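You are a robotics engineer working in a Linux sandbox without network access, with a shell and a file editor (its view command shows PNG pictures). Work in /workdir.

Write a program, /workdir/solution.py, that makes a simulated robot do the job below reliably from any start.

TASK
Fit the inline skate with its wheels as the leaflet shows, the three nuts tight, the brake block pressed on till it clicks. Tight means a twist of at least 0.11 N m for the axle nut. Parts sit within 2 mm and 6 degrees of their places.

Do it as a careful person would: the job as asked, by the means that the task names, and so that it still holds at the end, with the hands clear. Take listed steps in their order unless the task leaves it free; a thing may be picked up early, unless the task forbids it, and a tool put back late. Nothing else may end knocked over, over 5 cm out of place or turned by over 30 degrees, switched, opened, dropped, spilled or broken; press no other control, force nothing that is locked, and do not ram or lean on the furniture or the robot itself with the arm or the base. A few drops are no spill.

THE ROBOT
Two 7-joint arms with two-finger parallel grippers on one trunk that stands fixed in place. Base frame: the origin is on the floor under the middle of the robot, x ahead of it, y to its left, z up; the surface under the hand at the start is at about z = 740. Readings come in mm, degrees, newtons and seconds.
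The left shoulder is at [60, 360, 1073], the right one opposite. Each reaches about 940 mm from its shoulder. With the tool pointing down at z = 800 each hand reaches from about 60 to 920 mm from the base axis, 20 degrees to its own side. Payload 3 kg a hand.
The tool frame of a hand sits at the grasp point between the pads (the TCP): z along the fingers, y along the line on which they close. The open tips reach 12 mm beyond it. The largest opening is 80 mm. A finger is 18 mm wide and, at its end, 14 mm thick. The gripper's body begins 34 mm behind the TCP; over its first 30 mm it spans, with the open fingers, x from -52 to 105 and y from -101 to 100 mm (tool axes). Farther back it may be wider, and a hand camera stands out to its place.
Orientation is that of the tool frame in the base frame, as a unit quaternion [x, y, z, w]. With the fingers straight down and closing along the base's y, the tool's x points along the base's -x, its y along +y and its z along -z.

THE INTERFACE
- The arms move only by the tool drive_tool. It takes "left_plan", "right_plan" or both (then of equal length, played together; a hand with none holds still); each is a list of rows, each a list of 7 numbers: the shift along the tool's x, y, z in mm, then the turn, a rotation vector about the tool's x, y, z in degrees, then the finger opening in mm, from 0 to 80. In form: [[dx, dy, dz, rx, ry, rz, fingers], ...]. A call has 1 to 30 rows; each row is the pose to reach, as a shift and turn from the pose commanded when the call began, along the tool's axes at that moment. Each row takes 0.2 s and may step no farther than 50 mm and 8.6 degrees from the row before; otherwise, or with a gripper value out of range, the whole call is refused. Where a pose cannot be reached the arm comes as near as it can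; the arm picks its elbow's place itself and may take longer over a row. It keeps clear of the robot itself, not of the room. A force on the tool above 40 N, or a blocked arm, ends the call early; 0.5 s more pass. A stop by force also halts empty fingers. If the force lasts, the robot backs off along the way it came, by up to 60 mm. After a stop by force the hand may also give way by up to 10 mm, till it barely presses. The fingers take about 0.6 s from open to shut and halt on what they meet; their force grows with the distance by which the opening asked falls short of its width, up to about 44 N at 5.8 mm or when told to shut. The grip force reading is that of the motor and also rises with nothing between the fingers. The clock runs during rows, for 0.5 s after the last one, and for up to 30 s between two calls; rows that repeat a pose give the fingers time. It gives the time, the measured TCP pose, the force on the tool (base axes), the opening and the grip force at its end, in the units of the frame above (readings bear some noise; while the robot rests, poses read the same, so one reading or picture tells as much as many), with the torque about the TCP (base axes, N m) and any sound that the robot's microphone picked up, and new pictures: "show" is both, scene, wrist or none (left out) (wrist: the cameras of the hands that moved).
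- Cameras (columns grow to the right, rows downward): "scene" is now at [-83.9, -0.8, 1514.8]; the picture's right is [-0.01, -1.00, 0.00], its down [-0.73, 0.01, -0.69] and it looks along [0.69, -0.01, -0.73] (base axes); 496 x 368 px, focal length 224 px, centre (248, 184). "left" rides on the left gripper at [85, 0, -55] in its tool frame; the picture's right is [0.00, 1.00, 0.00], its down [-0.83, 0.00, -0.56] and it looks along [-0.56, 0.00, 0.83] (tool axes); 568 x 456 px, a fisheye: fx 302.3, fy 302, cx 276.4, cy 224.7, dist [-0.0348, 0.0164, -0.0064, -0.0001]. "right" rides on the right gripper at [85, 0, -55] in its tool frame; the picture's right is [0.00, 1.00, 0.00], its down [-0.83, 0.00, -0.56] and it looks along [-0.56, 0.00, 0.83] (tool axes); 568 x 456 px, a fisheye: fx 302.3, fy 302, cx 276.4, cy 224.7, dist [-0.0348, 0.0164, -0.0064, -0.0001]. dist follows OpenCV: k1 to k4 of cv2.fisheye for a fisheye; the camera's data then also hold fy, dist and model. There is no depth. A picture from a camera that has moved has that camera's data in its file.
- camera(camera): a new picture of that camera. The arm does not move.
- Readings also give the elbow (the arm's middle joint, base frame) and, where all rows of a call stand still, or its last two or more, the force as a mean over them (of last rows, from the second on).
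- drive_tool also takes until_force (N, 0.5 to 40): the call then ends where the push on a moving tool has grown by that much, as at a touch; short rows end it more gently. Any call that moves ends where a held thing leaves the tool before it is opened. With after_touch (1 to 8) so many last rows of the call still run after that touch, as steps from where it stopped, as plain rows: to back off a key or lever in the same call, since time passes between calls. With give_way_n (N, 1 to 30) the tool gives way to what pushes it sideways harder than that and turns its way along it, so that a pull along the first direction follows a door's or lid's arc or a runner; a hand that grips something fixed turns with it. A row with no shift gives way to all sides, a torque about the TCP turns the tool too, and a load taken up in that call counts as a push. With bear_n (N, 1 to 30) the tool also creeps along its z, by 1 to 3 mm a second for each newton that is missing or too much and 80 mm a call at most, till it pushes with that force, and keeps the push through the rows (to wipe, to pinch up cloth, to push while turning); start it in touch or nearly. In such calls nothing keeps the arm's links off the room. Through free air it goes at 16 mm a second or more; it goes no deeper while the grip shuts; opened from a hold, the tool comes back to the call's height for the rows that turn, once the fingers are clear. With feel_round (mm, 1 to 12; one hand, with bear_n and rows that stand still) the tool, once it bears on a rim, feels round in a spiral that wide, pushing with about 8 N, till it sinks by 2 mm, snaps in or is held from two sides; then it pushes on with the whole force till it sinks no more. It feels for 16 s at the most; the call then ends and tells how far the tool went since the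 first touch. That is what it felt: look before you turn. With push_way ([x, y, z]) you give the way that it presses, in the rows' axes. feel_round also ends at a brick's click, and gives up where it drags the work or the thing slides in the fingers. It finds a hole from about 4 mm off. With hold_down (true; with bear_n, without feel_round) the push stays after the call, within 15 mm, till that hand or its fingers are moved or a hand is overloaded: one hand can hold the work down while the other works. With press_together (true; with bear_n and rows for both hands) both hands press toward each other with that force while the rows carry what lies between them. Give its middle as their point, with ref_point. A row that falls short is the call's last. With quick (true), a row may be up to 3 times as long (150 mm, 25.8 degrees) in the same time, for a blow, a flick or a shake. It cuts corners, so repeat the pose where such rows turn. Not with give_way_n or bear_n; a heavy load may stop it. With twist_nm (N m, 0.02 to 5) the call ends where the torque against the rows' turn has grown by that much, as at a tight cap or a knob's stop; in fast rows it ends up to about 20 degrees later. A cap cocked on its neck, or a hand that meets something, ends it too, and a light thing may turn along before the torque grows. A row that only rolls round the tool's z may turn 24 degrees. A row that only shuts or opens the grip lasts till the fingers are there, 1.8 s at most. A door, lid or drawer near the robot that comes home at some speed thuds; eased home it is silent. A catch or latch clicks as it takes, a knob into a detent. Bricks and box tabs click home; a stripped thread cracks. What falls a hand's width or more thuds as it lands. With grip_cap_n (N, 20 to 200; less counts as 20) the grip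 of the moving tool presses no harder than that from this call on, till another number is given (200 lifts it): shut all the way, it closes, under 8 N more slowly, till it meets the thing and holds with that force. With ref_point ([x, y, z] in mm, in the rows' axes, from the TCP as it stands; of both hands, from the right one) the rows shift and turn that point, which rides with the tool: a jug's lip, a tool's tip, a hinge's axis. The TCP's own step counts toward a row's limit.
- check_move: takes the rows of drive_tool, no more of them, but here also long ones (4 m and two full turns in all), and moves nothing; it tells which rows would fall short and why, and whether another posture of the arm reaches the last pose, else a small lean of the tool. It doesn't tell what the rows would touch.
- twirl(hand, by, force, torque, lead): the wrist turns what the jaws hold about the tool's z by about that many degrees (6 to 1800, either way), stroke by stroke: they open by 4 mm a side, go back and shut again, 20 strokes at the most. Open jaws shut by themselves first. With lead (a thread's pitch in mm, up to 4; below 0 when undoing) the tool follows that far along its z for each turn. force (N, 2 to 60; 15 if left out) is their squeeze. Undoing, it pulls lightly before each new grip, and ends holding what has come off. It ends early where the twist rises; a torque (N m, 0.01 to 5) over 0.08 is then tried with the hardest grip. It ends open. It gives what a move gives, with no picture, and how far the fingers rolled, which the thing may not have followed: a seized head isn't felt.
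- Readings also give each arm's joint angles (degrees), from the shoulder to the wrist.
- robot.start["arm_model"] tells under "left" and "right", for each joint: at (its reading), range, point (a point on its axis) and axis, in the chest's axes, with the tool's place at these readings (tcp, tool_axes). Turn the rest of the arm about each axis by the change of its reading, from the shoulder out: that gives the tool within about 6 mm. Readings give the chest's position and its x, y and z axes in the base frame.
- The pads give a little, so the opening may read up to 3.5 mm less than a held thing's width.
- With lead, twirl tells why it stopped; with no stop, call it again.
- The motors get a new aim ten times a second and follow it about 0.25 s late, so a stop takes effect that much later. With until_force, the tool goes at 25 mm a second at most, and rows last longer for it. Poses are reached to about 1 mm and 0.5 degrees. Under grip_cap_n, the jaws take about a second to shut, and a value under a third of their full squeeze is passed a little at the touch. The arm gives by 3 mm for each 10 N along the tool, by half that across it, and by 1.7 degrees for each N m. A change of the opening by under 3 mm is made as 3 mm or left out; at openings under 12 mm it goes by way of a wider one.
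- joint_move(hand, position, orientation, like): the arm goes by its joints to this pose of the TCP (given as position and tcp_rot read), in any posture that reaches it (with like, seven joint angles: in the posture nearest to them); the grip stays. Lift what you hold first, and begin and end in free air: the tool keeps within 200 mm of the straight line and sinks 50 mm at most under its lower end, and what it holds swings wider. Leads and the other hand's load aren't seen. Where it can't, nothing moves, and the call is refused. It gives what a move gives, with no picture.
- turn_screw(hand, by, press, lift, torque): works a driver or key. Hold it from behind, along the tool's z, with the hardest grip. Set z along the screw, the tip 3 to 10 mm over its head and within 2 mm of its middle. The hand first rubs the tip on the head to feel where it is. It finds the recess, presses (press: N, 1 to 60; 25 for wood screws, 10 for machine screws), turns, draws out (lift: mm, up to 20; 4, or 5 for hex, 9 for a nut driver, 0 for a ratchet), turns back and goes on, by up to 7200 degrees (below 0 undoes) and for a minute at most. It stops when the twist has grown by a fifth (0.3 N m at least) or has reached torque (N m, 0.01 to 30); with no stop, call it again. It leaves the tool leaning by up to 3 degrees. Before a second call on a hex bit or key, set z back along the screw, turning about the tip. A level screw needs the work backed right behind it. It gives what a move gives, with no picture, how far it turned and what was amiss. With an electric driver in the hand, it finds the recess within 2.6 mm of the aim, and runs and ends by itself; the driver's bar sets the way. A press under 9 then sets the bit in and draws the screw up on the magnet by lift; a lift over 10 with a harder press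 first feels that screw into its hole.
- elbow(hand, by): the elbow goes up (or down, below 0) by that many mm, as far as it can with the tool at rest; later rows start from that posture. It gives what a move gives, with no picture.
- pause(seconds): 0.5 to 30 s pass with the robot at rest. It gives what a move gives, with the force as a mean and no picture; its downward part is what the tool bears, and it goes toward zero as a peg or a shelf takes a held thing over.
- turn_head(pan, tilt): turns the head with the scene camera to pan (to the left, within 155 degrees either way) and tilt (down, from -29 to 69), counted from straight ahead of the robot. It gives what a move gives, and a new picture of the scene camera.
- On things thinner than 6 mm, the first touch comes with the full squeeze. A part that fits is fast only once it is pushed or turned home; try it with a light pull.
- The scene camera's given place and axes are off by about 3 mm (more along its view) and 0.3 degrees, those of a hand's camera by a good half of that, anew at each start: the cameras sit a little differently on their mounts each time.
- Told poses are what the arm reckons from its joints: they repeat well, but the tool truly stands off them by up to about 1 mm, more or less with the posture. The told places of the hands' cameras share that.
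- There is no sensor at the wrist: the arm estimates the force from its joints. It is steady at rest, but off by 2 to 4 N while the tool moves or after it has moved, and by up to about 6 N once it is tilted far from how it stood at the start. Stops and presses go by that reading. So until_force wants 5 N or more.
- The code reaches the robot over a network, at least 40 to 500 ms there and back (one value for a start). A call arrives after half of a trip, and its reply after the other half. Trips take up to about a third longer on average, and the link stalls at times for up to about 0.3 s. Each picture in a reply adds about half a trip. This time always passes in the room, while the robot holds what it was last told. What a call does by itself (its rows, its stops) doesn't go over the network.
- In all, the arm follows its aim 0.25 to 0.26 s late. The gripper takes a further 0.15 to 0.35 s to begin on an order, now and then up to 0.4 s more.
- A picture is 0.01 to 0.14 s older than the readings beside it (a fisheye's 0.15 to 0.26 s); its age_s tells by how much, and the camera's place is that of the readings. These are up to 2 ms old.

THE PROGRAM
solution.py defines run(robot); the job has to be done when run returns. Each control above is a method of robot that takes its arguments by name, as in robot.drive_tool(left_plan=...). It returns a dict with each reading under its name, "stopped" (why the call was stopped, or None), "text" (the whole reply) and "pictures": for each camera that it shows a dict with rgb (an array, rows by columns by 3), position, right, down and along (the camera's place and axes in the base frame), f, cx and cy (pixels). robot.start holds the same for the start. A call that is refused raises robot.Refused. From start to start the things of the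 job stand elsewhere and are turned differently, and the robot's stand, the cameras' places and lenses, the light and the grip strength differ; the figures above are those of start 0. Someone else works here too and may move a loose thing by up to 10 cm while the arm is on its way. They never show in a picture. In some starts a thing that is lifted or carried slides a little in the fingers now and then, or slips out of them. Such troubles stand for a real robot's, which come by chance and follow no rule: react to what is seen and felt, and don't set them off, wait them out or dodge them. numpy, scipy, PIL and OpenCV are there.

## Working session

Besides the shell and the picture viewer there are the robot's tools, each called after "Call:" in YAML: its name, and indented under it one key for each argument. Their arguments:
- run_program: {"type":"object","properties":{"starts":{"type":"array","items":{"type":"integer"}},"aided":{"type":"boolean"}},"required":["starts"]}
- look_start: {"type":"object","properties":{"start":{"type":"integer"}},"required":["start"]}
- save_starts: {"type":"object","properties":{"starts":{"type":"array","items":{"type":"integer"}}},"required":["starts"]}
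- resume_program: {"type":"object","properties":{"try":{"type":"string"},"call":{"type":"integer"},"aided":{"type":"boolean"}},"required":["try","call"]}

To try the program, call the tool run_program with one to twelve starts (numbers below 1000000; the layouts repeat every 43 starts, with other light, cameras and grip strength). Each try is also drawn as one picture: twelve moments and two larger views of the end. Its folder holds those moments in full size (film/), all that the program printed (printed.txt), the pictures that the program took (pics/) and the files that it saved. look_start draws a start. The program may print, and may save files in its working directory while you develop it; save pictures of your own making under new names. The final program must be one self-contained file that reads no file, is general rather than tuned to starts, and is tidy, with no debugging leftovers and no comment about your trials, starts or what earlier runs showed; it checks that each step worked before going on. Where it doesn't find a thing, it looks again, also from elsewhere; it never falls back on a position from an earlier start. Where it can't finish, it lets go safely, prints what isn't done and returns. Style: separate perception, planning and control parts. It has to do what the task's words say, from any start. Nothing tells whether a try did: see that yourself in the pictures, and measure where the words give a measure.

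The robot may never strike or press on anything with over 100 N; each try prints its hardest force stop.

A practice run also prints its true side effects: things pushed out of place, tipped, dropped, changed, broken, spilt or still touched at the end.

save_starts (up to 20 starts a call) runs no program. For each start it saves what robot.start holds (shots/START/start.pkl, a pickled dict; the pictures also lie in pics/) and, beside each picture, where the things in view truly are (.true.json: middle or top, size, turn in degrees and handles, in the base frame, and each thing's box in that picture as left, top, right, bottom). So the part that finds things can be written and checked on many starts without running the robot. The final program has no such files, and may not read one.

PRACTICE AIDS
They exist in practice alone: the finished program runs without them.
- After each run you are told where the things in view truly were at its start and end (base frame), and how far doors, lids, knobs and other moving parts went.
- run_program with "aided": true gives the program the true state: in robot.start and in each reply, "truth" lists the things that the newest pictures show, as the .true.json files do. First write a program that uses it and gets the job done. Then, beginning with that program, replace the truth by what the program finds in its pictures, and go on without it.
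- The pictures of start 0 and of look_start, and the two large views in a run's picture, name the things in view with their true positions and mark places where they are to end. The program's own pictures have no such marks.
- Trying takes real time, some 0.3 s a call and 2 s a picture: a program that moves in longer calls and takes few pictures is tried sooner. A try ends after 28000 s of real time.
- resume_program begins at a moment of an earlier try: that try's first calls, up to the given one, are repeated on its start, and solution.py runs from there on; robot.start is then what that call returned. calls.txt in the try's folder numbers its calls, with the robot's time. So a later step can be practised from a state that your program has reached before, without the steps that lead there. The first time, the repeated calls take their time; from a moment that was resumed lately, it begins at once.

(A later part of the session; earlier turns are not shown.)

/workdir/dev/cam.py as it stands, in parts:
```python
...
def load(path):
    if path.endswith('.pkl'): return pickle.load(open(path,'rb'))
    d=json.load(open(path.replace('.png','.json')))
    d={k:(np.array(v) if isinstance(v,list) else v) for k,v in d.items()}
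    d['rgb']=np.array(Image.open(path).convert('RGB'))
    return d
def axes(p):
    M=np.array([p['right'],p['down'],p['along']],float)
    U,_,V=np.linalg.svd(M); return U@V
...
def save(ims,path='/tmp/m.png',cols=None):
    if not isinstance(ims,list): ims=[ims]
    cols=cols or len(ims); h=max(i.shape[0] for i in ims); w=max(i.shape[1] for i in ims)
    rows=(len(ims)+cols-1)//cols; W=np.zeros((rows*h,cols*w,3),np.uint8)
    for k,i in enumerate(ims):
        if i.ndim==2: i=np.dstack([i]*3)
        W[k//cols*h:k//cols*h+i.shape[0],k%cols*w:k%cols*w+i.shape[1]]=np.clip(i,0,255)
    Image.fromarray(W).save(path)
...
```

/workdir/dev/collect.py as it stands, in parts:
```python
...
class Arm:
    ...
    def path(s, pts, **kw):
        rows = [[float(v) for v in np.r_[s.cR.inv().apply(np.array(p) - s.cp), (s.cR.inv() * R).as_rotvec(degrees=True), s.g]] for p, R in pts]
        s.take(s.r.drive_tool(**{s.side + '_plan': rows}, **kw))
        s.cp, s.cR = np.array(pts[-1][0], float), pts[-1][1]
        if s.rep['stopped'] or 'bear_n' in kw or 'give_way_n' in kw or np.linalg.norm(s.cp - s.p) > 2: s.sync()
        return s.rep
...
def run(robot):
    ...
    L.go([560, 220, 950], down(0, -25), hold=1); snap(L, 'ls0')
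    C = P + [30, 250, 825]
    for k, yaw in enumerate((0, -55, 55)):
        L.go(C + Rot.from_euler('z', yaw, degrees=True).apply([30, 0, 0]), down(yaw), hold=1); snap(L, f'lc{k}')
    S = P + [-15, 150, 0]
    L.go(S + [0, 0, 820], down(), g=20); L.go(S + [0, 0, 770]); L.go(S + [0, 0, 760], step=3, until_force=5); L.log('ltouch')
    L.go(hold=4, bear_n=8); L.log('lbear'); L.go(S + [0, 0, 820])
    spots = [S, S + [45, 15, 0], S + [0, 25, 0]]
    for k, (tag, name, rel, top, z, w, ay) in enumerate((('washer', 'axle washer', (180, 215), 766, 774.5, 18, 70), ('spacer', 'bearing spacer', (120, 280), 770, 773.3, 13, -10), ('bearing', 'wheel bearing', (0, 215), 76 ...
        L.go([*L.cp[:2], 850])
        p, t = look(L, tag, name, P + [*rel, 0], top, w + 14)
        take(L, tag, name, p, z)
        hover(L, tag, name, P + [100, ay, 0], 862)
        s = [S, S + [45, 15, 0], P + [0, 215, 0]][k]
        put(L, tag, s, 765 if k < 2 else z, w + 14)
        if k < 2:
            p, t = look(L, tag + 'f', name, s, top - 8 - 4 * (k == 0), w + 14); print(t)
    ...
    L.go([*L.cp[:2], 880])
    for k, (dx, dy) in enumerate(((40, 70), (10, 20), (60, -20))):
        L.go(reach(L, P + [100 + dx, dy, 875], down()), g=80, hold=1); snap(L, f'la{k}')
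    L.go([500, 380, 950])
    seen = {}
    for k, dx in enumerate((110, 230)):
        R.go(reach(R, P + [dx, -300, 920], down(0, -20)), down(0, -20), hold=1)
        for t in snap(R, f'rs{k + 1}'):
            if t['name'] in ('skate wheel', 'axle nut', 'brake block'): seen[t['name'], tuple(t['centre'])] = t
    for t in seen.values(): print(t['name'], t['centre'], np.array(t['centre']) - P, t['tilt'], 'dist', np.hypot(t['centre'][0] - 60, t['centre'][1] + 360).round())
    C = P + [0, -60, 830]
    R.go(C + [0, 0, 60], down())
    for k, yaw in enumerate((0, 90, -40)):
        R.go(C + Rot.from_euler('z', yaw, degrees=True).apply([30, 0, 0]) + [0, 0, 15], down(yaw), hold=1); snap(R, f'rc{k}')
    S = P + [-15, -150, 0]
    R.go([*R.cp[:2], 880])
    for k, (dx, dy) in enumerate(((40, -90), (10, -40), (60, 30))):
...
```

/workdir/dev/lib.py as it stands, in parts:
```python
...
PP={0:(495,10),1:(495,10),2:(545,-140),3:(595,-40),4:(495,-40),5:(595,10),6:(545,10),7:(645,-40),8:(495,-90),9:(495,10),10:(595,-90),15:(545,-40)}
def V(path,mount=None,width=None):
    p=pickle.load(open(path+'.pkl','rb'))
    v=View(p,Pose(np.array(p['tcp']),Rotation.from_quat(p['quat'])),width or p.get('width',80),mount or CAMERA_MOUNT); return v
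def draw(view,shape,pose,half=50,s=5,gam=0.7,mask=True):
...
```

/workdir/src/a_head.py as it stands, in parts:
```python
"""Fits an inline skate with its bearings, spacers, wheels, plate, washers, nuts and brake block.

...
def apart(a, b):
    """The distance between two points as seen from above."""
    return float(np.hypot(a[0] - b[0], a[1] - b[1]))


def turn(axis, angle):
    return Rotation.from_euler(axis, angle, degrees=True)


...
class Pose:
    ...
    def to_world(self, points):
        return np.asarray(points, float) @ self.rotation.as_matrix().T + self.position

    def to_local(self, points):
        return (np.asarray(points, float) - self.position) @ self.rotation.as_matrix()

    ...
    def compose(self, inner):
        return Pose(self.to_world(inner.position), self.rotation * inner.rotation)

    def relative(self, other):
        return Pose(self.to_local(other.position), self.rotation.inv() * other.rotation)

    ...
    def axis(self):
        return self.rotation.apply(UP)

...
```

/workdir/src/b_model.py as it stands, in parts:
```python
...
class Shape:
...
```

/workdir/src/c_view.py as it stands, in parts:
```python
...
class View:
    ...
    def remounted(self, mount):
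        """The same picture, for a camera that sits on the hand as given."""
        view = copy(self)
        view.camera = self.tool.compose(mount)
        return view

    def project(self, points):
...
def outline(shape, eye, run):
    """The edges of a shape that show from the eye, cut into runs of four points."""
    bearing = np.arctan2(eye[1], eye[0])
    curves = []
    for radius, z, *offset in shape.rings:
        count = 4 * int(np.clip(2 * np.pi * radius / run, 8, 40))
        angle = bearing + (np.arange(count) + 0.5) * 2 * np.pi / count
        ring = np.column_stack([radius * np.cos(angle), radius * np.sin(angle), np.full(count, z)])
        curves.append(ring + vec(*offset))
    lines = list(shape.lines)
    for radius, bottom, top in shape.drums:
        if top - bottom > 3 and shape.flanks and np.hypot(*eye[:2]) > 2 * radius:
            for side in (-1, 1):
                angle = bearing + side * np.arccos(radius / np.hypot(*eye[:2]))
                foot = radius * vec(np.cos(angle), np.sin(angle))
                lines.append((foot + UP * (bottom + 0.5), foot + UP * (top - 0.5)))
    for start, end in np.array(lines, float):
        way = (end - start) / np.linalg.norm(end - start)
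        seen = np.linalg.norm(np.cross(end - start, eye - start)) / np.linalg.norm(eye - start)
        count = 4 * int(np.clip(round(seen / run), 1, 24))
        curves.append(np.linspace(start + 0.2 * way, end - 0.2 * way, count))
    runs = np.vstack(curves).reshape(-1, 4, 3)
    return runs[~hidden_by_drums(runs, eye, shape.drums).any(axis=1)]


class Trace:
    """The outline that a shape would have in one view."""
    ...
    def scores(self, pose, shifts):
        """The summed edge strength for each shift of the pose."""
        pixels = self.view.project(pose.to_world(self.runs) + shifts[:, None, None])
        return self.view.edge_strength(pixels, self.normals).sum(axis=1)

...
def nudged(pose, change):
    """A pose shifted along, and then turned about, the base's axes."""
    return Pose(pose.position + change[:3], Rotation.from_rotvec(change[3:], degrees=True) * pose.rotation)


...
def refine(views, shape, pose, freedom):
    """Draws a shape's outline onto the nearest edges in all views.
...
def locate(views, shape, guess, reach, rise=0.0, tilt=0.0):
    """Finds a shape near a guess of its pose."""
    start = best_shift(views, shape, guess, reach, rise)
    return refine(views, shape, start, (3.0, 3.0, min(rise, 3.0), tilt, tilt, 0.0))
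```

```bash
cd /workdir/src; cat > /tmp/v.py <<'E'
exec(open('/workdir/dev/lib.py').read())
M={k:Pose(a,Rotation.from_quat(b)) for k,(a,b) in pickle.load(open('/workdir/dev/mounts.pkl','rb')).items()}
for s in (1,4,7,15):
    d=f'/workdir/runs/020_start{s}/'; P=vec(*PP[s])
    for side,shape,pl,names in (('l',BEARING,[P+vec(x,y,763.5) for x in (0,60) for y in (215,280,345)],['lc0','lc1','lc2','ls0','bearing_above','bearing_pre','spacer_above','spacer_pre','washer_above']),('r',HOLE,[P+vec(0,y,766) for y in (-80,0,80)],['rc0','rc1','rc2','plate_pre','ra0','ra1'])):
        vs=[V(d+n,M[s,side]) for n in names]; p=vs[0].picture
        told=[v.tool.relative(Pose(v.picture['position'],Rotation.from_matrix(cam.axes(v.picture).T))) for v in vs]
        print(s,side,p['f'],p['fy'],p['cx'],p['cy'],p['dist']*100,'told',np.mean([t.position for t in told],0)-CAMERA_MOUNT.position,np.std([t.position for t in told],0),np.mean([(t.rotation*CAMERA_MOUNT.rotation.inv()).as_rotvec(degrees=True) for t in told],0))
        obs=[]
        for v in vs:
            for i,q in enumerate(pl):
                if np.linalg.norm(q-v.camera.position)>280: continue
                f=locate([v],shape,Pose(q),4)
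                if f.support>.5: obs.append((v,i,v.project(f.pose.position)))
        for mode in ('nof','f','fk','fc'):
            def res(x):
                m=nudged(CAMERA_MOUNT,x[:6]); r=[]
                for v,i,uv in obs:
                    w=v.remounted(m); w.focal=v.focal*(1+x[6]/100*(mode!='nof'))
                    if mode=='fk': w.picture=dict(v.picture,dist=v.picture['dist']+[x[7]/100,0,0,0])
                    if mode=='fc': w.centre=v.centre+x[7:9]
                    q=pl[i]+vec(x[9],x[10])+np.cross(UP,pl[i]-pl[1])*x[11]/100
                    r.append(w.project(q)-uv)
                return np.r_[np.ravel(r),x[6:9]*1e-2,x[3:6]*.1]
            r=least_squares(res,np.zeros(12),loss='soft_l1'); print('   ',mode,len(obs),r.x,'rms',np.sqrt(np.mean(r.fun[:2*len(obs)]**2)).round(2))
E
python3 /tmp/v.py
```

```text
1 l 302.3 302.0 276.4 224.7 [-3.48  1.64 -0.64 -0.01] told [ 1.26 -0.18  0.45] [0.3  0.63 0.25] [-0.05 -0.07 -0.  ]
    nof 33 [-1.1  -2.52 -0.26 -0.21 -0.1  -0.21 -0.    0.    0.   -0.6   0.04 -0.06] rms 0.28
    f 33 [-1.02 -2.56 -0.4  -0.23 -0.1  -0.22  0.11 -0.   -0.   -0.6   0.04 -0.06] rms 0.28
    fk 33 [-0.81 -2.55 -0.64 -0.22 -0.12 -0.22  0.43 -0.29 -0.   -0.6   0.04 -0.04] rms 0.27
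    fc 33 [-1.16 -2.43 -0.27 -0.6  -0.07 -0.46 -0.03  2.5  -0.05 -0.61  0.05 -0.05] rms 0.27
1 r 302.3 302.0 276.4 224.7 [-3.48  1.64 -0.64 -0.01] told [-0.03  0.07  0.57] [0.26 0.15 0.18] [-0.03 -0.07  0.02]
    nof 11 [-1.64  1.11  0.55 -0.24  0.04 -0.36 -0.    0.   -0.   -0.76  0.34  0.75] rms 0.21
    f 11 [-1.55  1.07  0.44 -0.26  0.03 -0.35  0.08 -0.   -0.   -0.75  0.34  0.73] rms 0.21
    fk 11 [-0.34  1.02 -0.6  -0.28 -0.14 -0.35  1.21 -0.71  0.   -0.74  0.34  0.74] rms 0.2
    fc 11 [-1.46  1.1   0.35 -0.98  0.37 -0.64  0.17  4.12 -1.79 -0.57  0.34  0.41] rms 0.18
4 l 302.3 302.0 276.4 224.7 [-3.48  1.64 -0.64 -0.01] told [-0.59 -1.22  0.27] [0.6  0.32 0.14] [ 0.09 -0.01 -0.13]
    nof 36 [ 2.29  0.34  0.94  0.13 -0.15  0.11  0.   -0.   -0.   -0.49  0.02  0.01] rms 0.24
    f 36 [ 2.31  0.34  0.91  0.13 -0.15  0.11  0.02 -0.   -0.   -0.49  0.02  0.01] rms 0.24
    fk 36 [ 2.35  0.33  0.87  0.12 -0.16  0.1   0.09 -0.06  0.   -0.49  0.02  0.01] rms 0.24
    fc 36 [ 2.24  0.42  1.02 -0.15 -0.19 -0.06 -0.06  1.77  0.21 -0.49  0.02  0.03] rms 0.23
4 r 302.3 302.0 276.4 224.7 [-3.48  1.64 -0.64 -0.01] told [0.21 0.14 0.38] [0.16 0.2  0.2 ] [ 0.05  0.04 -0.14]
    nof 14 [ 2.51  1.6  -0.74 -0.06 -0.22 -0.37 -0.    0.   -0.    0.01 -0.24  0.22] rms 0.17
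    f 14 [ 2.58  1.57 -0.92 -0.07 -0.21 -0.38  0.12 -0.   -0.    0.03 -0.25  0.21] rms 0.17
    fk 14 [ 2.26  1.57 -0.69 -0.08 -0.15 -0.36 -0.27  0.39  0.    0.03 -0.22  0.17] rms 0.16
    fc 14 [ 2.62  1.57 -1.   -0.44 -0.26 -0.48  0.18  1.99  0.25  0.13 -0.24  0.05] rms 0.16
7 l 302.3 302.0 276.4 224.7 [-3.48  1.64 -0.64 -0.01] told [0.28 0.89 0.39] [0.43 0.28 0.1 ] [ 0.01 -0.06 -0.02]
    nof 34 [ 3.29 -0.99 -1.17 -0.04 -0.26 -0.01 -0.   -0.    0.   -0.17  0.03  0.07] rms 0.42
    f 34 [ 3.58 -1.12 -1.58 -0.09 -0.27 -0.04  0.34 -0.   -0.   -0.16  0.02  0.08] rms 0.42
    fk 34 [ 4.05 -1.22 -1.89 -0.12 -0.36 -0.08  0.86 -0.36 -0.   -0.19  0.    0.15] rms 0.41
    fc 34 [ 3.39 -1.06 -1.56 -0.38 -0.42 -0.19  0.25  1.78  1.04 -0.17  0.02  0.1 ] rms 0.41
7 r 302.3 302.0 276.4 224.7 [-3.48  1.64 -0.64 -0.01] told [ 0.08 -0.16  0.28] [0.21 0.1  0.48] [-0.   -0.08  0.01]
    nof 14 [ 0.67  2.17 -2.66  0.13  0.06 -0.08 -0.    0.   -0.   -0.26  0.27  0.02] rms 0.11
    f 14 [ 0.62  2.2  -2.54  0.14  0.05 -0.08 -0.08 -0.   -0.   -0.27  0.28  0.02] rms 0.11
    fk 14 [ 0.47  2.19 -2.43  0.13  0.08 -0.08 -0.25  0.18 -0.   -0.26  0.29  0.  ] rms 0.11
    fc 14 [ 0.6   2.21 -2.49  0.3   0.1  -0.04 -0.11 -0.83 -0.29 -0.31  0.27  0.08] rms 0.11
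15 l 302.3 302.0 276.4 224.7 [-3.48  1.64 -0.64 -0.01] told [-1.41  0.31  0.34] [0.32 0.54 0.31] [ 0.   -0.08  0.05]
    nof 34 [-0.8  -0.28  0.38 -0.11 -0.17 -0.2   0.   -0.    0.   -0.33  0.53  0.08] rms 0.24
    f 34 [-0.73 -0.31  0.27 -0.12 -0.17 -0.2   0.09  0.    0.   -0.32  0.53  0.08] rms 0.24
    fk 34 [-0.72 -0.31  0.26 -0.12 -0.17 -0.2   0.1  -0.02 -0.   -0.32  0.53  0.08] rms 0.24
    fc 34 [-0.87 -0.12  0.51 -0.45  0.06 -0.45 -0.11  2.43 -1.18 -0.33  0.53  0.1 ] rms 0.22
15 r 302.3 302.0 276.4 224.7 [-3.48  1.64 -0.64 -0.01] told [ 0.15 -0.25  0.54] [0.22 0.35 0.22] [ 0.05 -0.12  0.04]
    nof 11 [-1.85 -1.86  2.59 -0.17 -0.09 -0.71  0.   -0.   -0.    0.59 -0.44  0.62] rms 0.19
    f 11 [-2.19 -1.72  3.   -0.1  -0.07 -0.74 -0.32  0.   -0.    0.53 -0.44  0.73] rms 0.18
    fk 11 [-0.49 -1.81  1.54 -0.13 -0.3  -0.75  1.28 -0.99  0.    0.53 -0.44  0.76] rms 0.17
    fc 11 [-1.55 -2.07  2.49 -0.35 -0.87 -0.46  0.22 -0.18  3.7   0.79 -0.41  0.28] rms 0.17
```

```bash
cd /workdir/src; cat > d_cal.py <<'E'


def calibrate(views, shape, marks, guess):
    """Finds how the camera sits on the hand, from a level pattern seen with the hand turned various ways.

    The marks are the pattern's places in its own frame, and the guess of that frame must have
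    the right height. Returns the camera's mount and the pattern's pose, or None.
    """
    def unpack(values):
        return nudged(CAMERA_MOUNT, values[:6]), nudged(guess, np.insert(values[6:], 3, (0.0, 0.0)))

    def misses(values):
        mount, pattern = unpack(values)
        errors = [view.remounted(mount).project(pattern.to_world(mark)) - pixel
                  for view, mark, pixel in sightings]
        return np.append(np.ravel(errors) / 0.4, values / (3, 3, 3, 0.2, 0.2, 0.2, 9, 9, 0.25, 3))

    values = np.zeros(10)
    for reach in (9.0, 2.5):
        mount, pattern = unpack(values)
        sightings = []
        for view in views:
            mounted = view.remounted(mount)
            for mark in marks:
                place = pattern.to_world(mark)
                if np.linalg.norm(place - mounted.camera.position) < 240:
                    fit = locate([mounted], shape, Pose(place), reach)
                    if fit.support > 0.45:
                        sightings.append((view, mark, mounted.project(fit.pose.position)))
        if len(sightings) < 7:
            return None
        result = least_squares(misses, values, loss='soft_l1')
        values = result.x
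    return unpack(values) if np.median(np.abs(result.fun[:-10])) < 1.5 else None
E
cat > /tmp/v.py <<'E'
exec(open('/workdir/dev/lib.py').read())
st=pickle.load(open('/workdir/shots/1/start.pkl','rb'))
for s in ('left','right'): print(s,st['arm_model'][s]['range'])
M={}
for s in (1,4,7,15):
    d=f'/workdir/runs/020_start{s}/'; P=vec(*PP[s])
    for side,shape,pl,ex in (('l',BEARING,[vec(x,y,11.5) for x in (0,60) for y in (215,280,345)],[]),('r',HOLE,[vec(0,y,14) for y in (-80,0,80)],['plate_pre'])):
        vs=[V(d+n) for n in [f'{side}c{k}' for k in range(3)]+ex]
        m,p=calibrate(vs,shape,pl,Pose(P+752*UP)); M[s,side]=m
        print(s,side,m.position-CAMERA_MOUNT.position,(m.rotation*CAMERA_MOUNT.rotation.inv()).as_rotvec(degrees=True),p.position-P,round(p.yaw,2))
pickle.dump({k:(m.position,m.rotation.as_quat()) for k,m in M.items()},open('/workdir/dev/mounts.pkl','wb'))
for n,sh,nm in (('bearing',BEARING,'wheel bearing'),('spacer',SPACER,'bearing spacer'),('washer',WASHER,'axle washer'),('wheel',WHEEL,'skate wheel'),('nut',NUT,'axle nut'),('block',BLOCK,'brake block')):
    data=[]
    for s in (1,4,7,15):
        for f in glob.glob(f'/workdir/runs/020_start{s}/{n}*_above.pkl'):
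            f=f[:-10]; m=M[s,'r' if n in('wheel','nut','block') else 'l']
            vs=[V(f+'_above',m),V(f+'_pre',m)]
            t=min((t for t in vs[1].picture['truth'] if t['name']==nm),key=lambda t:apart(t['centre'],vs[1].tool.position))
            if t['tilt']>3: continue
            data.append((vs,np.array(t['centre'])))
    for it in range(3):
        fits=[locate(vs,sh,Pose(c),4,2) for vs,c in data]
        rings=[]
        for r,z in sh.rings:
            best=max(((sum(Trace(v,replace(sh,rings=((r+dr,z),),flanks=False),f.pose).scores(f.pose,np.zeros((1,3)))[0]/max(1,len(Trace(v,replace(sh,rings=((r+dr,z),),flanks=False),f.pose).runs)) for (vs,c),f in zip(data,fits) for v in vs),dr) for dr in np.arange(-.7,.71,.1) if not any(abs(r-a)<.3 and dr<-.05 and b<z+.01 and z-b<.01 for a,b,c in sh.drums) or True))
            rings.append((round(float(r+best[1]),2),z)); 
        if it==0: e0=np.array([f.pose.position-c for f,(vs,c) in zip(fits,data)]); print(n,len(data),'before',e0.mean(0),e0.std(0),np.mean([f.support for f in fits]).round(2))
        sh=replace(sh,rings=tuple(rings),drums=tuple((min([a]+[r for r,z in rings if abs(r-a)<1.2 and b-.1<=z<=c+.1]),b,c) for a,b,c in sh.drums))
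    e=np.array([f.pose.position-c for f,(vs,c) in zip(fits,data)]); print('   ',sh.rings,e.mean(0),e.std(0),np.array([f.support for f in fits]))
E
python3 /tmp/v.py
```

```text
left [[-164.0, 164.0], [-99.0, 99.0], [-164.0, 164.0], [6.0, 174.0], [-164.0, 164.0], [-33.0, 179.0], [-209.0, 119.0]]
right [[-164.0, 164.0], [-99.0, 99.0], [-164.0, 164.0], [6.0, 174.0], [-164.0, 164.0], [-33.0, 179.0], [-209.0, 119.0]]
1 l [-1.13 -2.09 -0.22] [-0.12 -0.09  0.01] [ -1.6    0.11 752.  ] -0.22
1 r [-1.45  1.31  0.63] [-0.27 -0.01 -0.08] [ -0.55   0.37 751.99] 0.16
4 l [2.39 0.32 1.16] [ 0.16 -0.21 -0.01] [ -0.1   -0.01 752.01] 0.09
4 r [ 2.32  1.69 -0.91] [-0.14 -0.12 -0.05] [  0.32  -0.23 751.98] -0.21
7 l [ 3.17 -0.96 -1.21] [-0.04 -0.21 -0.01] [ -0.02  -0.04 752.  ] 0.03
7 r [ 0.7   2.05 -2.57] [0.03 0.03 0.03] [ -0.13   0.28 752.01] -0.12
15 l [-0.93 -0.01  0.3 ] [-0.07 -0.1  -0.02] [ -0.98   0.65 752.  ] -0.16
15 r [-1.64 -1.63  2.78] [-0.19 -0.14 -0.29] [  0.89  -0.51 751.94] -0.11
bearing 4 before [-0.38  0.26  0.49] [0.17 0.21 0.23] 0.71
    ((6.2, 3.5), (9.45, 3.5), (11.0, -3.5), (4.5, 3.5)) [-0.36  0.18  0.4 ] [0.18 0.22 0.17] [0.68 0.83 0.8  0.8 ]
spacer 8 before [-0.5   0.19  0.02] [0.27 0.43 0.33] 0.69
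    ((6.5, 5), (6.2, -5), (4.1, 5)) [-0.53  0.19 -0.03] [0.26 0.4  0.35] [0.7  0.7  0.82 0.66 0.8  0.71 0.7  0.72]
washer 8 before [-0.33  0.14 -0.19] [0.26 0.48 0.16] 0.75
    ((9.0, 1), (9.0, -1), (3.6, 1)) [-0.32  0.15 -0.19] [0.26 0.49 0.16] [0.83 0.73 0.83 0.89 0.84 0.6  0.65 0.67]
wheel 11 before [-0.17  0.09  0.62] [0.31 0.67 0.56] 0.63
    ((17.7, 11.5), (11.0, 11.5)) [0.04 0.04 0.33] [0.32 0.64 0.37] [0.7  0.81 0.81 0.73 0.64 0.72 0.73 0.76 0.75 0.82 0.72]
nut 8 before [ 0.9  -0.23 -1.28] [0.49 0.64 0.43] 0.48
    ((10.5, 8), (10.4, -4), (3.3, 8), (7.9, -8)) [ 0.13 -0.12 -0.05] [0.42 0.6  0.36] [0.75 0.73 0.68 0.69 0.71 0.72 0.78 0.75]
block 3 before [ 0.09 -0.18  0.23] [0.21 0.7  0.39] 0.68
    ((16.9, 11), (17.4, -12.5)) [ 0.07 -0.13  0.31] [0.31 0.65 0.46] [0.79 0.53 0.71]
```

```bash
cd /workdir/src; cat >> /workdir/dev/lib.py <<'E'
M={k:Pose(a,Rotation.from_quat(b)) for k,(a,b) in pickle.load(open('/workdir/dev/mounts.pkl','rb')).items()}
def meanscore(data,sh):
    tot=n=0
    for vs,pose in data:
        for v in vs:
            t=Trace(v,sh,pose)
            if len(t.runs): tot+=t.scores(pose,np.zeros((1,3)))[0]; n+=len(t.runs)
    return tot/max(n,1)
E
cat > /tmp/v.py <<'E'
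exec(open('/workdir/dev/lib.py').read())
NUT=Shape(((10.5,-4,8),(7.5,-8,-4)),((10.5,8),(10.5,-4),(3.3,8),(7.5,-8)))
ims=[];data=[]
for s in (1,4,7,15):
    d=f'/workdir/runs/020_start{s}/'; P=vec(*PP[s])
    for f in sorted(glob.glob(d+'nut*_above.pkl')):
        f=f[:-10]; vs=[V(f+'_above',M[s,'r']),V(f+'_pre',M[s,'r'])]
        t=min((t for t in vs[1].picture['truth'] if t['name']=='axle nut'),key=lambda t:apart(t['centre'],vs[1].tool.position))
        fit=locate(vs,NUT,Pose(np.array(t['centre']),turn('x',t['tilt'])),4,2)
        if t['tilt']>3: ims+=[draw(v,NUT,fit.pose,40,4,0.5) for v in vs]; print(fit.support,fit.pose.position-t['centre'])
        else: data.append((vs,fit.pose))
        if os.path.exists(f+'_lift.pkl') and s in (1,4):
            v=V(f+'_lift',M[s,'r']); g=V(f+'_grip',M[s,'r']); q=v.tool.compose(g.tool.relative(fit.pose)); h=locate([v],NUT,q,3); print('inhand',v.tool.to_local(q.position),v.tool.to_local(h.pose.position),h.support); ims.append(draw(v,NUT,h.pose,53,3,0.5))
    if s in(1,4,7):
      for side,ks in (('l',(1,2)),('r',(0,))):
        vs=[V(d+f'{side}a{k}',M[s,side]) for k in range(3)]
        for k in ks:
            g=Pose(P+vec(100,-90+80*k,833.5)); fit=locate(vs,AXLE,g,5,2,1); print(s,side,k,fit.pose.position-g.position,round(fit.pose.tilt,1),round(fit.support,2),[ (locate([v],AXLE,fit.pose,3).pose.position-fit.pose.position)[:2] for v in vs])
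            if len(ims)<18: ims+=[draw(v,AXLE,fit.pose,53,3,0.6) for v in vs[:2]]
for name,mk,rs,zs in (('head bottom',lambda r,z:Shape(((min(r,10.5),z,8),),((r,z),),(),False),[10.3,10.5,10.7],np.arange(-5,-1.9,.5)),('collar',lambda r,z:Shape(((10.5,-3,8),(r,z,-4)),((r,z),),(),False),np.arange(6,9.1,.5),[-8])):
    print(name); print(np.array([[meanscore(data,mk(r,z)) for z in zs] for r in rs]).T)
cam.save(ims[:18],cols=6)
E
python3 /tmp/v.py
```

```text
0.4866732425161664 [-1.37  0.64  0.3 ]
inhand [ 0.43  0.71 10.59] [ 1.08 -0.02 10.6 ] 0.576279576452389
1 l 1 [-0.13  0.07  0.15] 0.7 0.48 [array([-0.27,  0.31]), array([ 0.46, -0.23]), array([0.8 , 0.54])]
1 l 2 [ 1.03  0.13 -1.05] 0.4 0.45 [array([0.09, 0.06]), array([-0.15, -0.16]), array([-0.08,  0.92])]
1 r 0 [ 0.84  0.49 -0.48] 0.4 0.53 [array([-0.04, -0.01]), array([-0.01,  0.01]), array([ 0.06, -0.18])]
inhand [ 0.37 -0.96  9.63] [ 0.36 -0.2   9.62] 0.5827060630065214
4 l 1 [0.15 0.56 0.32] 0.6 0.53 [array([ 0.16, -0.09]), array([-0.12,  0.  ]), array([0.04, 0.43])]
4 l 2 [ 0.99  0.81 -1.27] 0.5 0.42 [array([ 0.58, -0.75]), array([-0.08, -0.03]), array([-0.96,  0.76])]
4 r 0 [ 1.23 -0.51 -0.37] 0.5 0.49 [array([0.15, 0.09]), array([-0.12, -0.  ]), array([ 0.17, -0.35])]
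7 l 1 [0.26 0.36 0.38] 0.5 0.57 [array([-0.27,  0.16]), array([0.24, 0.13]), array([-0.02, -0.13])]
7 l 2 [ 0.49 -0.11  0.64] 0.8 0.53 [array([ 0.11, -0.04]), array([-0.14,  0.01]), array([-2.04, -1.89])]
7 r 0 [0.83 0.4  0.1 ] 0.9 0.47 [array([-0.18,  0.04]), array([ 0.02, -0.05]), array([ 0.14, -0.18])]
0.46851491807405293 [-0.4  -1.55  0.81]
head bottom
[[1.2  1.05 0.95]
 [1.26 1.15 1.04]
 [1.25 1.19 1.11]
 [1.18 1.17 1.14]
 [1.13 1.11 1.11]
 [1.11 1.1  1.09]
 [1.04 1.07 1.1 ]]
collar
[[0.57 0.97 0.66 1.18 1.38 1.06 0.75]]
```

View /tmp/m.png

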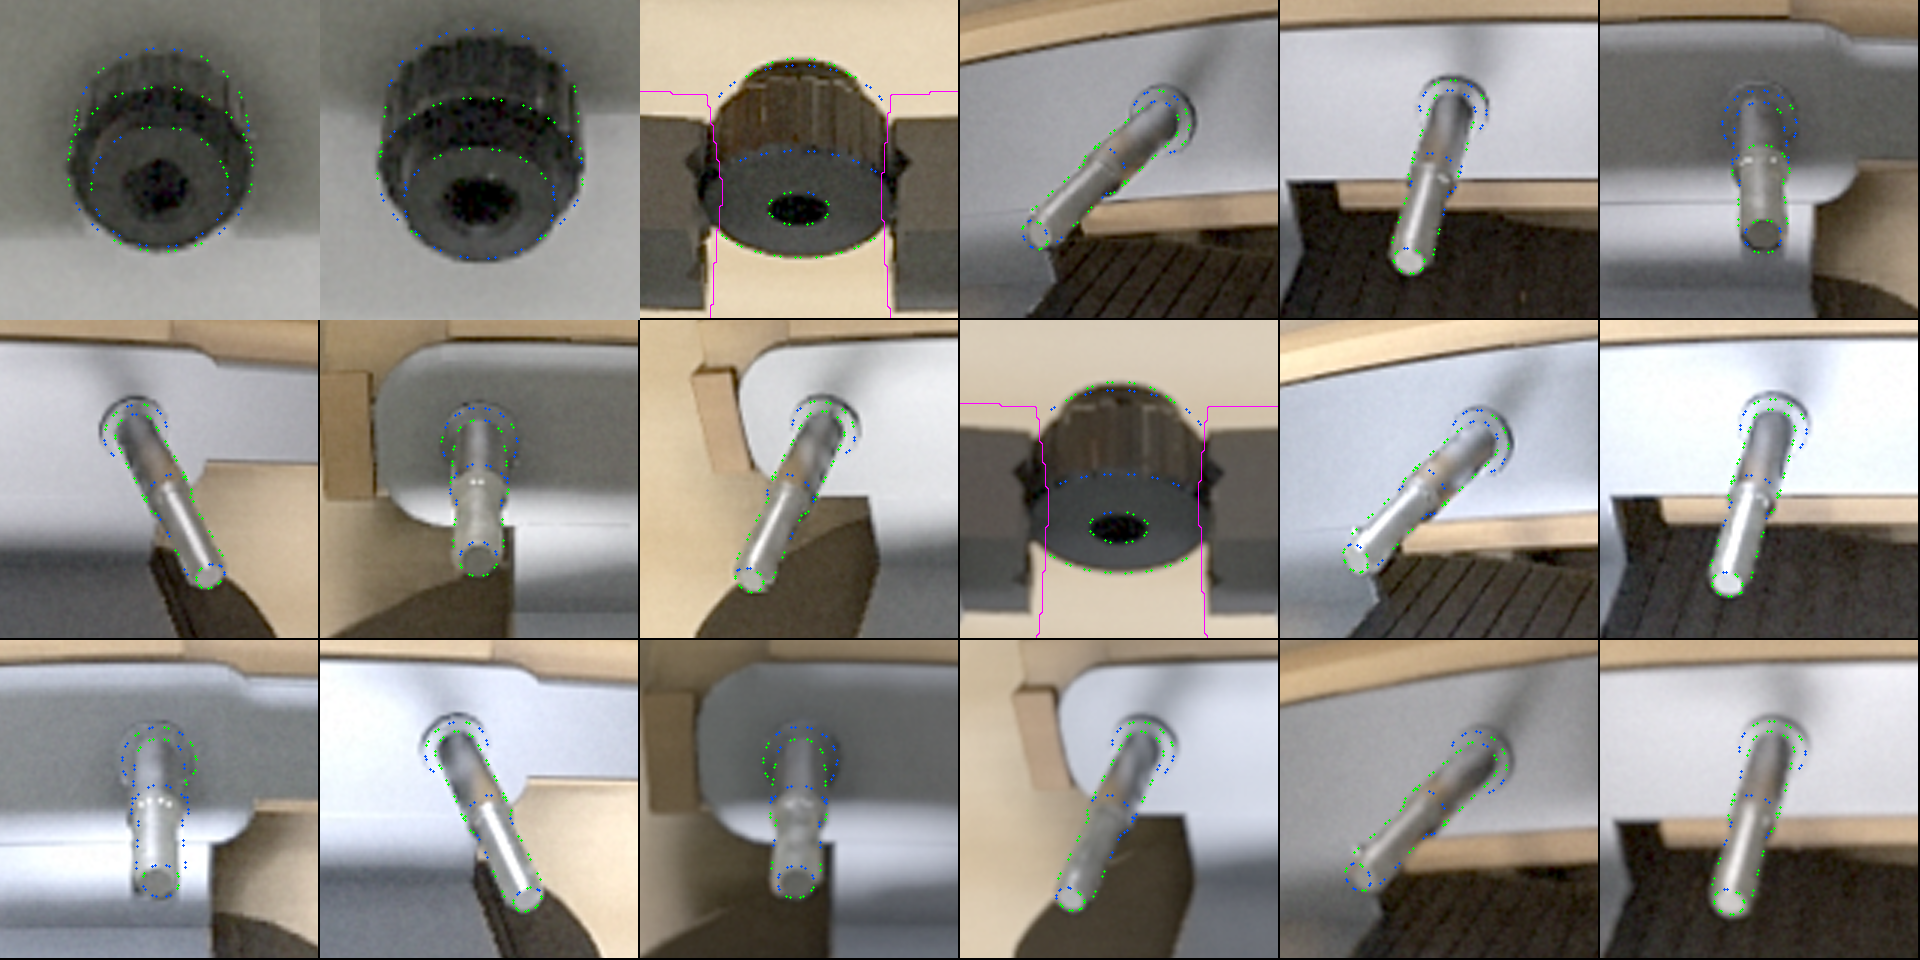

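```bash
cd /workdir/src; cat >> /workdir/dev/lib.py <<'E'
def tune(mk,x,data,freedom,rounds=3,steps=(0.6,0.3,0.15)):
    x=dict(x)
    for st in steps[:rounds]:
        data=[(vs,refine(vs,mk(**x),p,freedom).pose) for vs,p in data]
        for k in x:
            c=[(meanscore(data,mk(**dict(x,**{k:x[k]+st*j}))),j) for j in (-2,-1,0,1,2)]
            x[k]=round(x[k]+st*max(c)[1],2)
    fits=[refine(vs,mk(**x),p,freedom) for vs,p in data]
    print(x,np.array([f.support for f in fits])); return x,fits
E
cat > /tmp/v.py <<'E'
exec(open('/workdir/dev/lib.py').read())
nut=lambda r,zb,rb,rh,rc,zc,rf:Shape(((rf,zb,8),(rc,zc,zb)),((r,8),(rb,zb),(rh,8),(rc,zc)))
nut=lambda r,zb,rh,rc,zc:Shape(((r,zb,8),(rc,zc,zb)),((r,8),(r,zb),(rh,8),(rc,zc)))
x=dict(r=10.5,zb=-4,rh=3.3,rc=8,zc=-8); data=[]; ax=[]; bl=[]; sp=[]
for s in (1,4,7,15):
    d=f'/workdir/runs/020_start{s}/'; P=vec(*PP[s])
    for f in sorted(glob.glob(d+'nut*_above.pkl')):
        f=f[:-10]; vs=[V(f+'_above',M[s,'r']),V(f+'_pre',M[s,'r'])]
        t=min((t for t in vs[1].picture['truth'] if t['name']=='axle nut'),key=lambda t:apart(t['centre'],vs[1].tool.position))
        data.append((vs,locate(vs,nut(**x),Pose(np.array(t['centre']),turn('x',t['tilt'])),4,2).pose))
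        if os.path.exists(f+'_lift.pkl'):
            g=V(f+'_grip',M[s,'r']); p0=data[-1][1]
            for k in ('_lift','_look'):
                v=V(f+k,M[s,'r']); data.append(([v],locate([v],nut(**x),v.tool.compose(g.tool.relative(p0)),3).pose))
    for side,ks in (('l',(1,2)),('r',(0,1))):
        vs=[V(d+f'{side}a{k}',M[s,side]) for k in range(3)]
        for k in ks: ax.append((vs,locate(vs,AXLE,Pose(P+vec(100,-90+80*k,833.5)),5,2,1).pose))
tune(nut,x,data,(1,1,.3,0,0,0))
axle=lambda rt,r1,r2,zs,zb,rc,zc:Shape(((r1,zs+1,-.8),(r2,zb,zs)),((rt,0),(r2,zs),(r2,zb),(rc,zc)))
x,fits=tune(axle,dict(rt=2.2,r1=3,r2=4,zs=-22,zb=-43.5,rc=6.3,zc=-44.5),ax,(1,1,1,1,1,0))
for s,i in zip((1,4,7,15),range(0,16,4)): print(s,[(f.pose.position-vec(*PP[s])-vec(100,-90+80*k,833.5),f.pose.axis[:2]*57.3) for f,k in zip(fits[i:i+4],(1,2,0,1))])
E
python3 /tmp/v.py | sed 's/array//g'
```

```text
{'r': 10.5, 'zb': -3.25, 'rh': 3.3, 'rc': 8.0, 'zc': -8.0} [0.67 0.76 0.67 0.61 0.75 0.67 0.64 0.53 0.69 0.74 0.77 0.59 0.79 0.58 0.5  0.77]
{'rt': 2.05, 'r1': 3.0, 'r2': 3.85, 'zs': -20.05, 'zb': -43.2, 'rc': 6.9, 'zc': -45.1} [0.54 0.54 0.7  0.71 0.67 0.48 0.65 0.67 0.7  0.65 0.62 0.7  0.52 0.55 0.64 0.61]
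1 [(([-0.04,  0.04,  0.1 ]), ([0.26, 0.43])), (([ 0.94, -0.02, -0.71]), ([ 0.67, -0.37])), (([ 1.02,  0.52, -0.5 ]), ([ 1.07, -0.03])), (([0.53, 0.52, 0.06]), ([ 0.91, -0.22]))]
4 [(([0.29, 0.5 , 0.04]), ([0.57, 0.39])), (([ 1.4 ,  0.98, -1.65]), ([1.28, 0.04])), (([ 1.49, -0.47, -0.44]), ([1.12, 0.23])), (([ 1.31, -0.48,  0.24]), ([ 0.95, -0.37]))]
7 [(([0.3 , 0.29, 0.3 ]), ([0.46, 0.11])), (([ 0.69, -0.1 ,  0.06]), ([ 0.92, -0.67])), (([ 0.87,  0.47, -0.01]), ([0.77, 0.57])), (([0.78, 0.5 , 0.06]), ([1.09, 0.34]))]
15 [(([ 0.85,  0.76, -0.12]), ([0.86, 0.52])), (([ 1.41,  0.63, -0.71]), ([ 1.17, -0.42])), (([ 2.14, -0.78, -0.52]), ([0.86, 0.34])), (([ 2.02, -0.69, -0.06]), ([ 0.8 , -0.34]))]
```

```bash
cd /workdir/src; for d in /workdir/runs/01[2-8]_start0; do echo $d $(ls $d | grep pkl | sed 's/.pkl//' | tr '\n' ' '); done
```

```text
/workdir/runs/012_start0 after0 after1 after2 hold0 hold1 hold2 in0 in1 in2 safter0 safter1 safter2 shold0 shold1 shold2 sin0 sin1 sin2 wafter0 whold0 win0 wtouch0
/workdir/runs/013_start0 after0 after1 after2 hold0 hold1 hold2 in0 in1 in2 push0 pushed0 wafter0 wafter1 whold0 whold1 win0 win1 wtouch0 wtouch1
/workdir/runs/014_start0 pabove pafter pafter2 pdown0 pdown1 pdown2 pdown3 pdown4 phold popen pover pover2 pushed0 pushed1
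/workdir/runs/015_start0 after0 after1 after2 hold0 hold1 hold2 in0 in1 in2 nabove nlift nover ntouch ntw
/workdir/runs/016_start0 ntw0 ntw1 ntw2
/workdir/runs/017_start0 b0 b1 b2 b3 babove bafter bafter2 bin blift bover btouch
/workdir/runs/018_start0 side0 side1 side2 side3 side4 side5
```

```bash
cd /workdir/src; cat > b_model.py <<'E'


@dataclass(frozen=True)
class Shape:
    """The edges of a turned part, about its own z axis."""
    rings: tuple = ()       # (radius, z): circles that show as edges
    drums: tuple = ()       # (radius, bottom, top): cylinders whose flanks show as edges
    covers: tuple = ()      # (radius, bottom, top): cylinders that only hide what is behind them
    lines: tuple = ()       # (start, end): straight edges

    def raised(self, by):
        return Shape(tuple((radius, z + by, *rest) for radius, z, *rest in self.rings),
                     *(tuple((radius, low + by, high + by) for radius, low, high in drums)
                       for drums in (self.drums, self.covers)),
                     tuple((vec(*start) + by * UP, vec(*end) + by * UP) for start, end in self.lines))

    def __add__(self, other):
        return Shape(self.rings + other.rings, self.drums + other.drums,
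                     self.covers + other.covers, self.lines + other.lines)

CAMERA_MOUNT = Pose(vec(85.0, 0.0, -55.0), turn('y', -34.19) * turn('z', 90.0))
LENS_RADIUS, PALM_ROW = 300, 385
FINGER_SECTIONS = ((12.0, 8.0, (0.7, 8.0)), (5.0, 9.0, (0.7, 14.0)), (-6.0, 9.0, (0.7, 18.0)), (-7.0, 9.0, (5.0, 19.0)), (-34.0, 12.0, (16.0, 38.0)))
EDGE_FLOOR = 2.0
RUN_PIXELS = 7.0
def both_faces(height, *radii):
    return tuple((radius, z) for radius in radii for z in (-height / 2, height / 2))
BEARING=Shape(both_faces(7,6.2,9.45)+((11,-3.5),(4.5,3.5)),((11,-3.5,3.5),))
SPACER=Shape(both_faces(10,6.4,4.1),((6.4,-5,5),))
WASHER=Shape(both_faces(2,9,3.6),((9,-1,1),))
WHEEL=Shape(both_faces(23,17.7,11),covers=((17.7,-11.5,11.5),(28,-6,6)))
NUT=Shape(((10.5,8),(10.5,-3.3),(3.3,8),(8,-8),(3.5,-8)),((10.5,-3.3,8),(8,-8,-3.3)))
BLOCK=Shape(((17,11),(17,-12.5),(5.5,-12.5)),((17,-12.5,11),))
HOLE=Shape(((3.6,0),))
THREAD=Shape(((2.1,0),),((3,-20,-.8),))
AXLE=THREAD+Shape(((3.9,-20),(3.9,-43.3),(6.9,-45)),((3.9,-43.3,-20),))
E
sed -i 's/if top - bottom > 3 and shape.flanks and np.hypot/if top - bottom > 3 and np.hypot/; s/hidden_by_drums(runs, eye, shape.drums)/hidden_by_drums(runs, eye, shape.drums + shape.covers)/' c_view.py
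cat > /tmp/v.py <<'E'
exec(open('/workdir/dev/lib.py').read())
ML=Pose(vec(82.33,-.45,-55.35),CAMERA_MOUNT.rotation); MR=Pose(vec(85.2,1,-57.55),CAMERA_MOUNT.rotation)
s1=AXLE+BEARING.raised(-39.7); s2=s1+SPACER.raised(-31.3); s3=s2+WHEEL.raised(-31.5); s4=s3+BEARING.raised(-22.8)
def pl(k):
    y0,y1=[(0,40),(-40,40),(-40,0)][k]
    return Shape(((3.6,-14.5),),((3,-14.5,-.8),),(),tuple(((x,y0,-14.5),(x,y1,-14.5)) for x in(-16,16)))+Shape(((2.1,0),))
ims=[]
for run,n,sh,m,w in (('012','shold0',s1,ML,12),('012','shold1',s1,ML,12),('012','whold0',s2,MR,58),('013','hold0',s3,ML,21),('013','hold1',s3,ML,21),('013','hold2',s3,ML,21),('014','pabove',None,MR,46),('014','phold',None,MR,31),('014','pover',s4,MR,31),('014','pdown2',s4,MR,31),('015','hold0','p',ML,17),('015','hold1','p',ML,17),('015','hold2','p',ML,17),('015','after0','w',ML,28),('015','after1','w',ML,28),('015','nover','w',MR,21),('017','b0',None,ML,80),('017','bover',None,ML,30)):
    v=V(f'/workdir/runs/{run}_start0/{n}',m,w); k=int(np.clip(round((v.tool.position[1]+80)/80),0,2))
    if sh is None or n[0]=='p': ims.append(cv2.resize(v.picture['rgb'][:420,74:494],(320,320),interpolation=cv2.INTER_AREA)); continue
    sh={'p':pl(k),'w':pl(k)+WASHER.raised(-13.6)}.get(sh,sh) if isinstance(sh,str) else sh
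    g=Pose(vec(595.5,-80+80*k,833.5),turn('y',.9)); f=locate([v],sh,g,4); print(n,v.tool.position,f.pose.position-g.position,round(f.support,2)); ims.append(draw(v,sh,f.pose,80,2))
cam.save(ims,cols=6)
E
python3 /tmp/v.py
```

```text
shold0 [595.    0.2 849.5] [ 1.05 -0.99  0.  ] 0.68
shold1 [594.9 -80.2 850. ] [ 0.13 -0.42  0.  ] 0.75
whold0 [594.9   0.2 855.4] [ 1.29 -1.    0.  ] 0.53
hold0 [596.2  -0.  850.3] [1.48 0.57 0.  ] 0.47
hold1 [596.  -79.9 850.6] [ 1.31 -0.53  0.  ] 0.49
hold2 [596.   80.1 850.6] [ 1.56 -0.72  0.  ] 0.46
hold0 [597.1   0.1 851.3] [ 1.17 -0.17 -0.  ] 0.72
hold1 [596.9 -80.1 851.4] [ 0.93 -0.21 -0.  ] 0.73
hold2 [597.   79.8 851.8] [ 1.56 -0.04 -0.  ] 0.7
after0 [596.4  -0.  869. ] [ 0.34  0.99 -0.  ] 0.54
after1 [596.6 -80.4 870.3] [ 1.23  0.09 -0.  ] 0.74
nover [ 623.7 -285.8  794.5] [ 0.   -4.51  0.  ] 0.0
```

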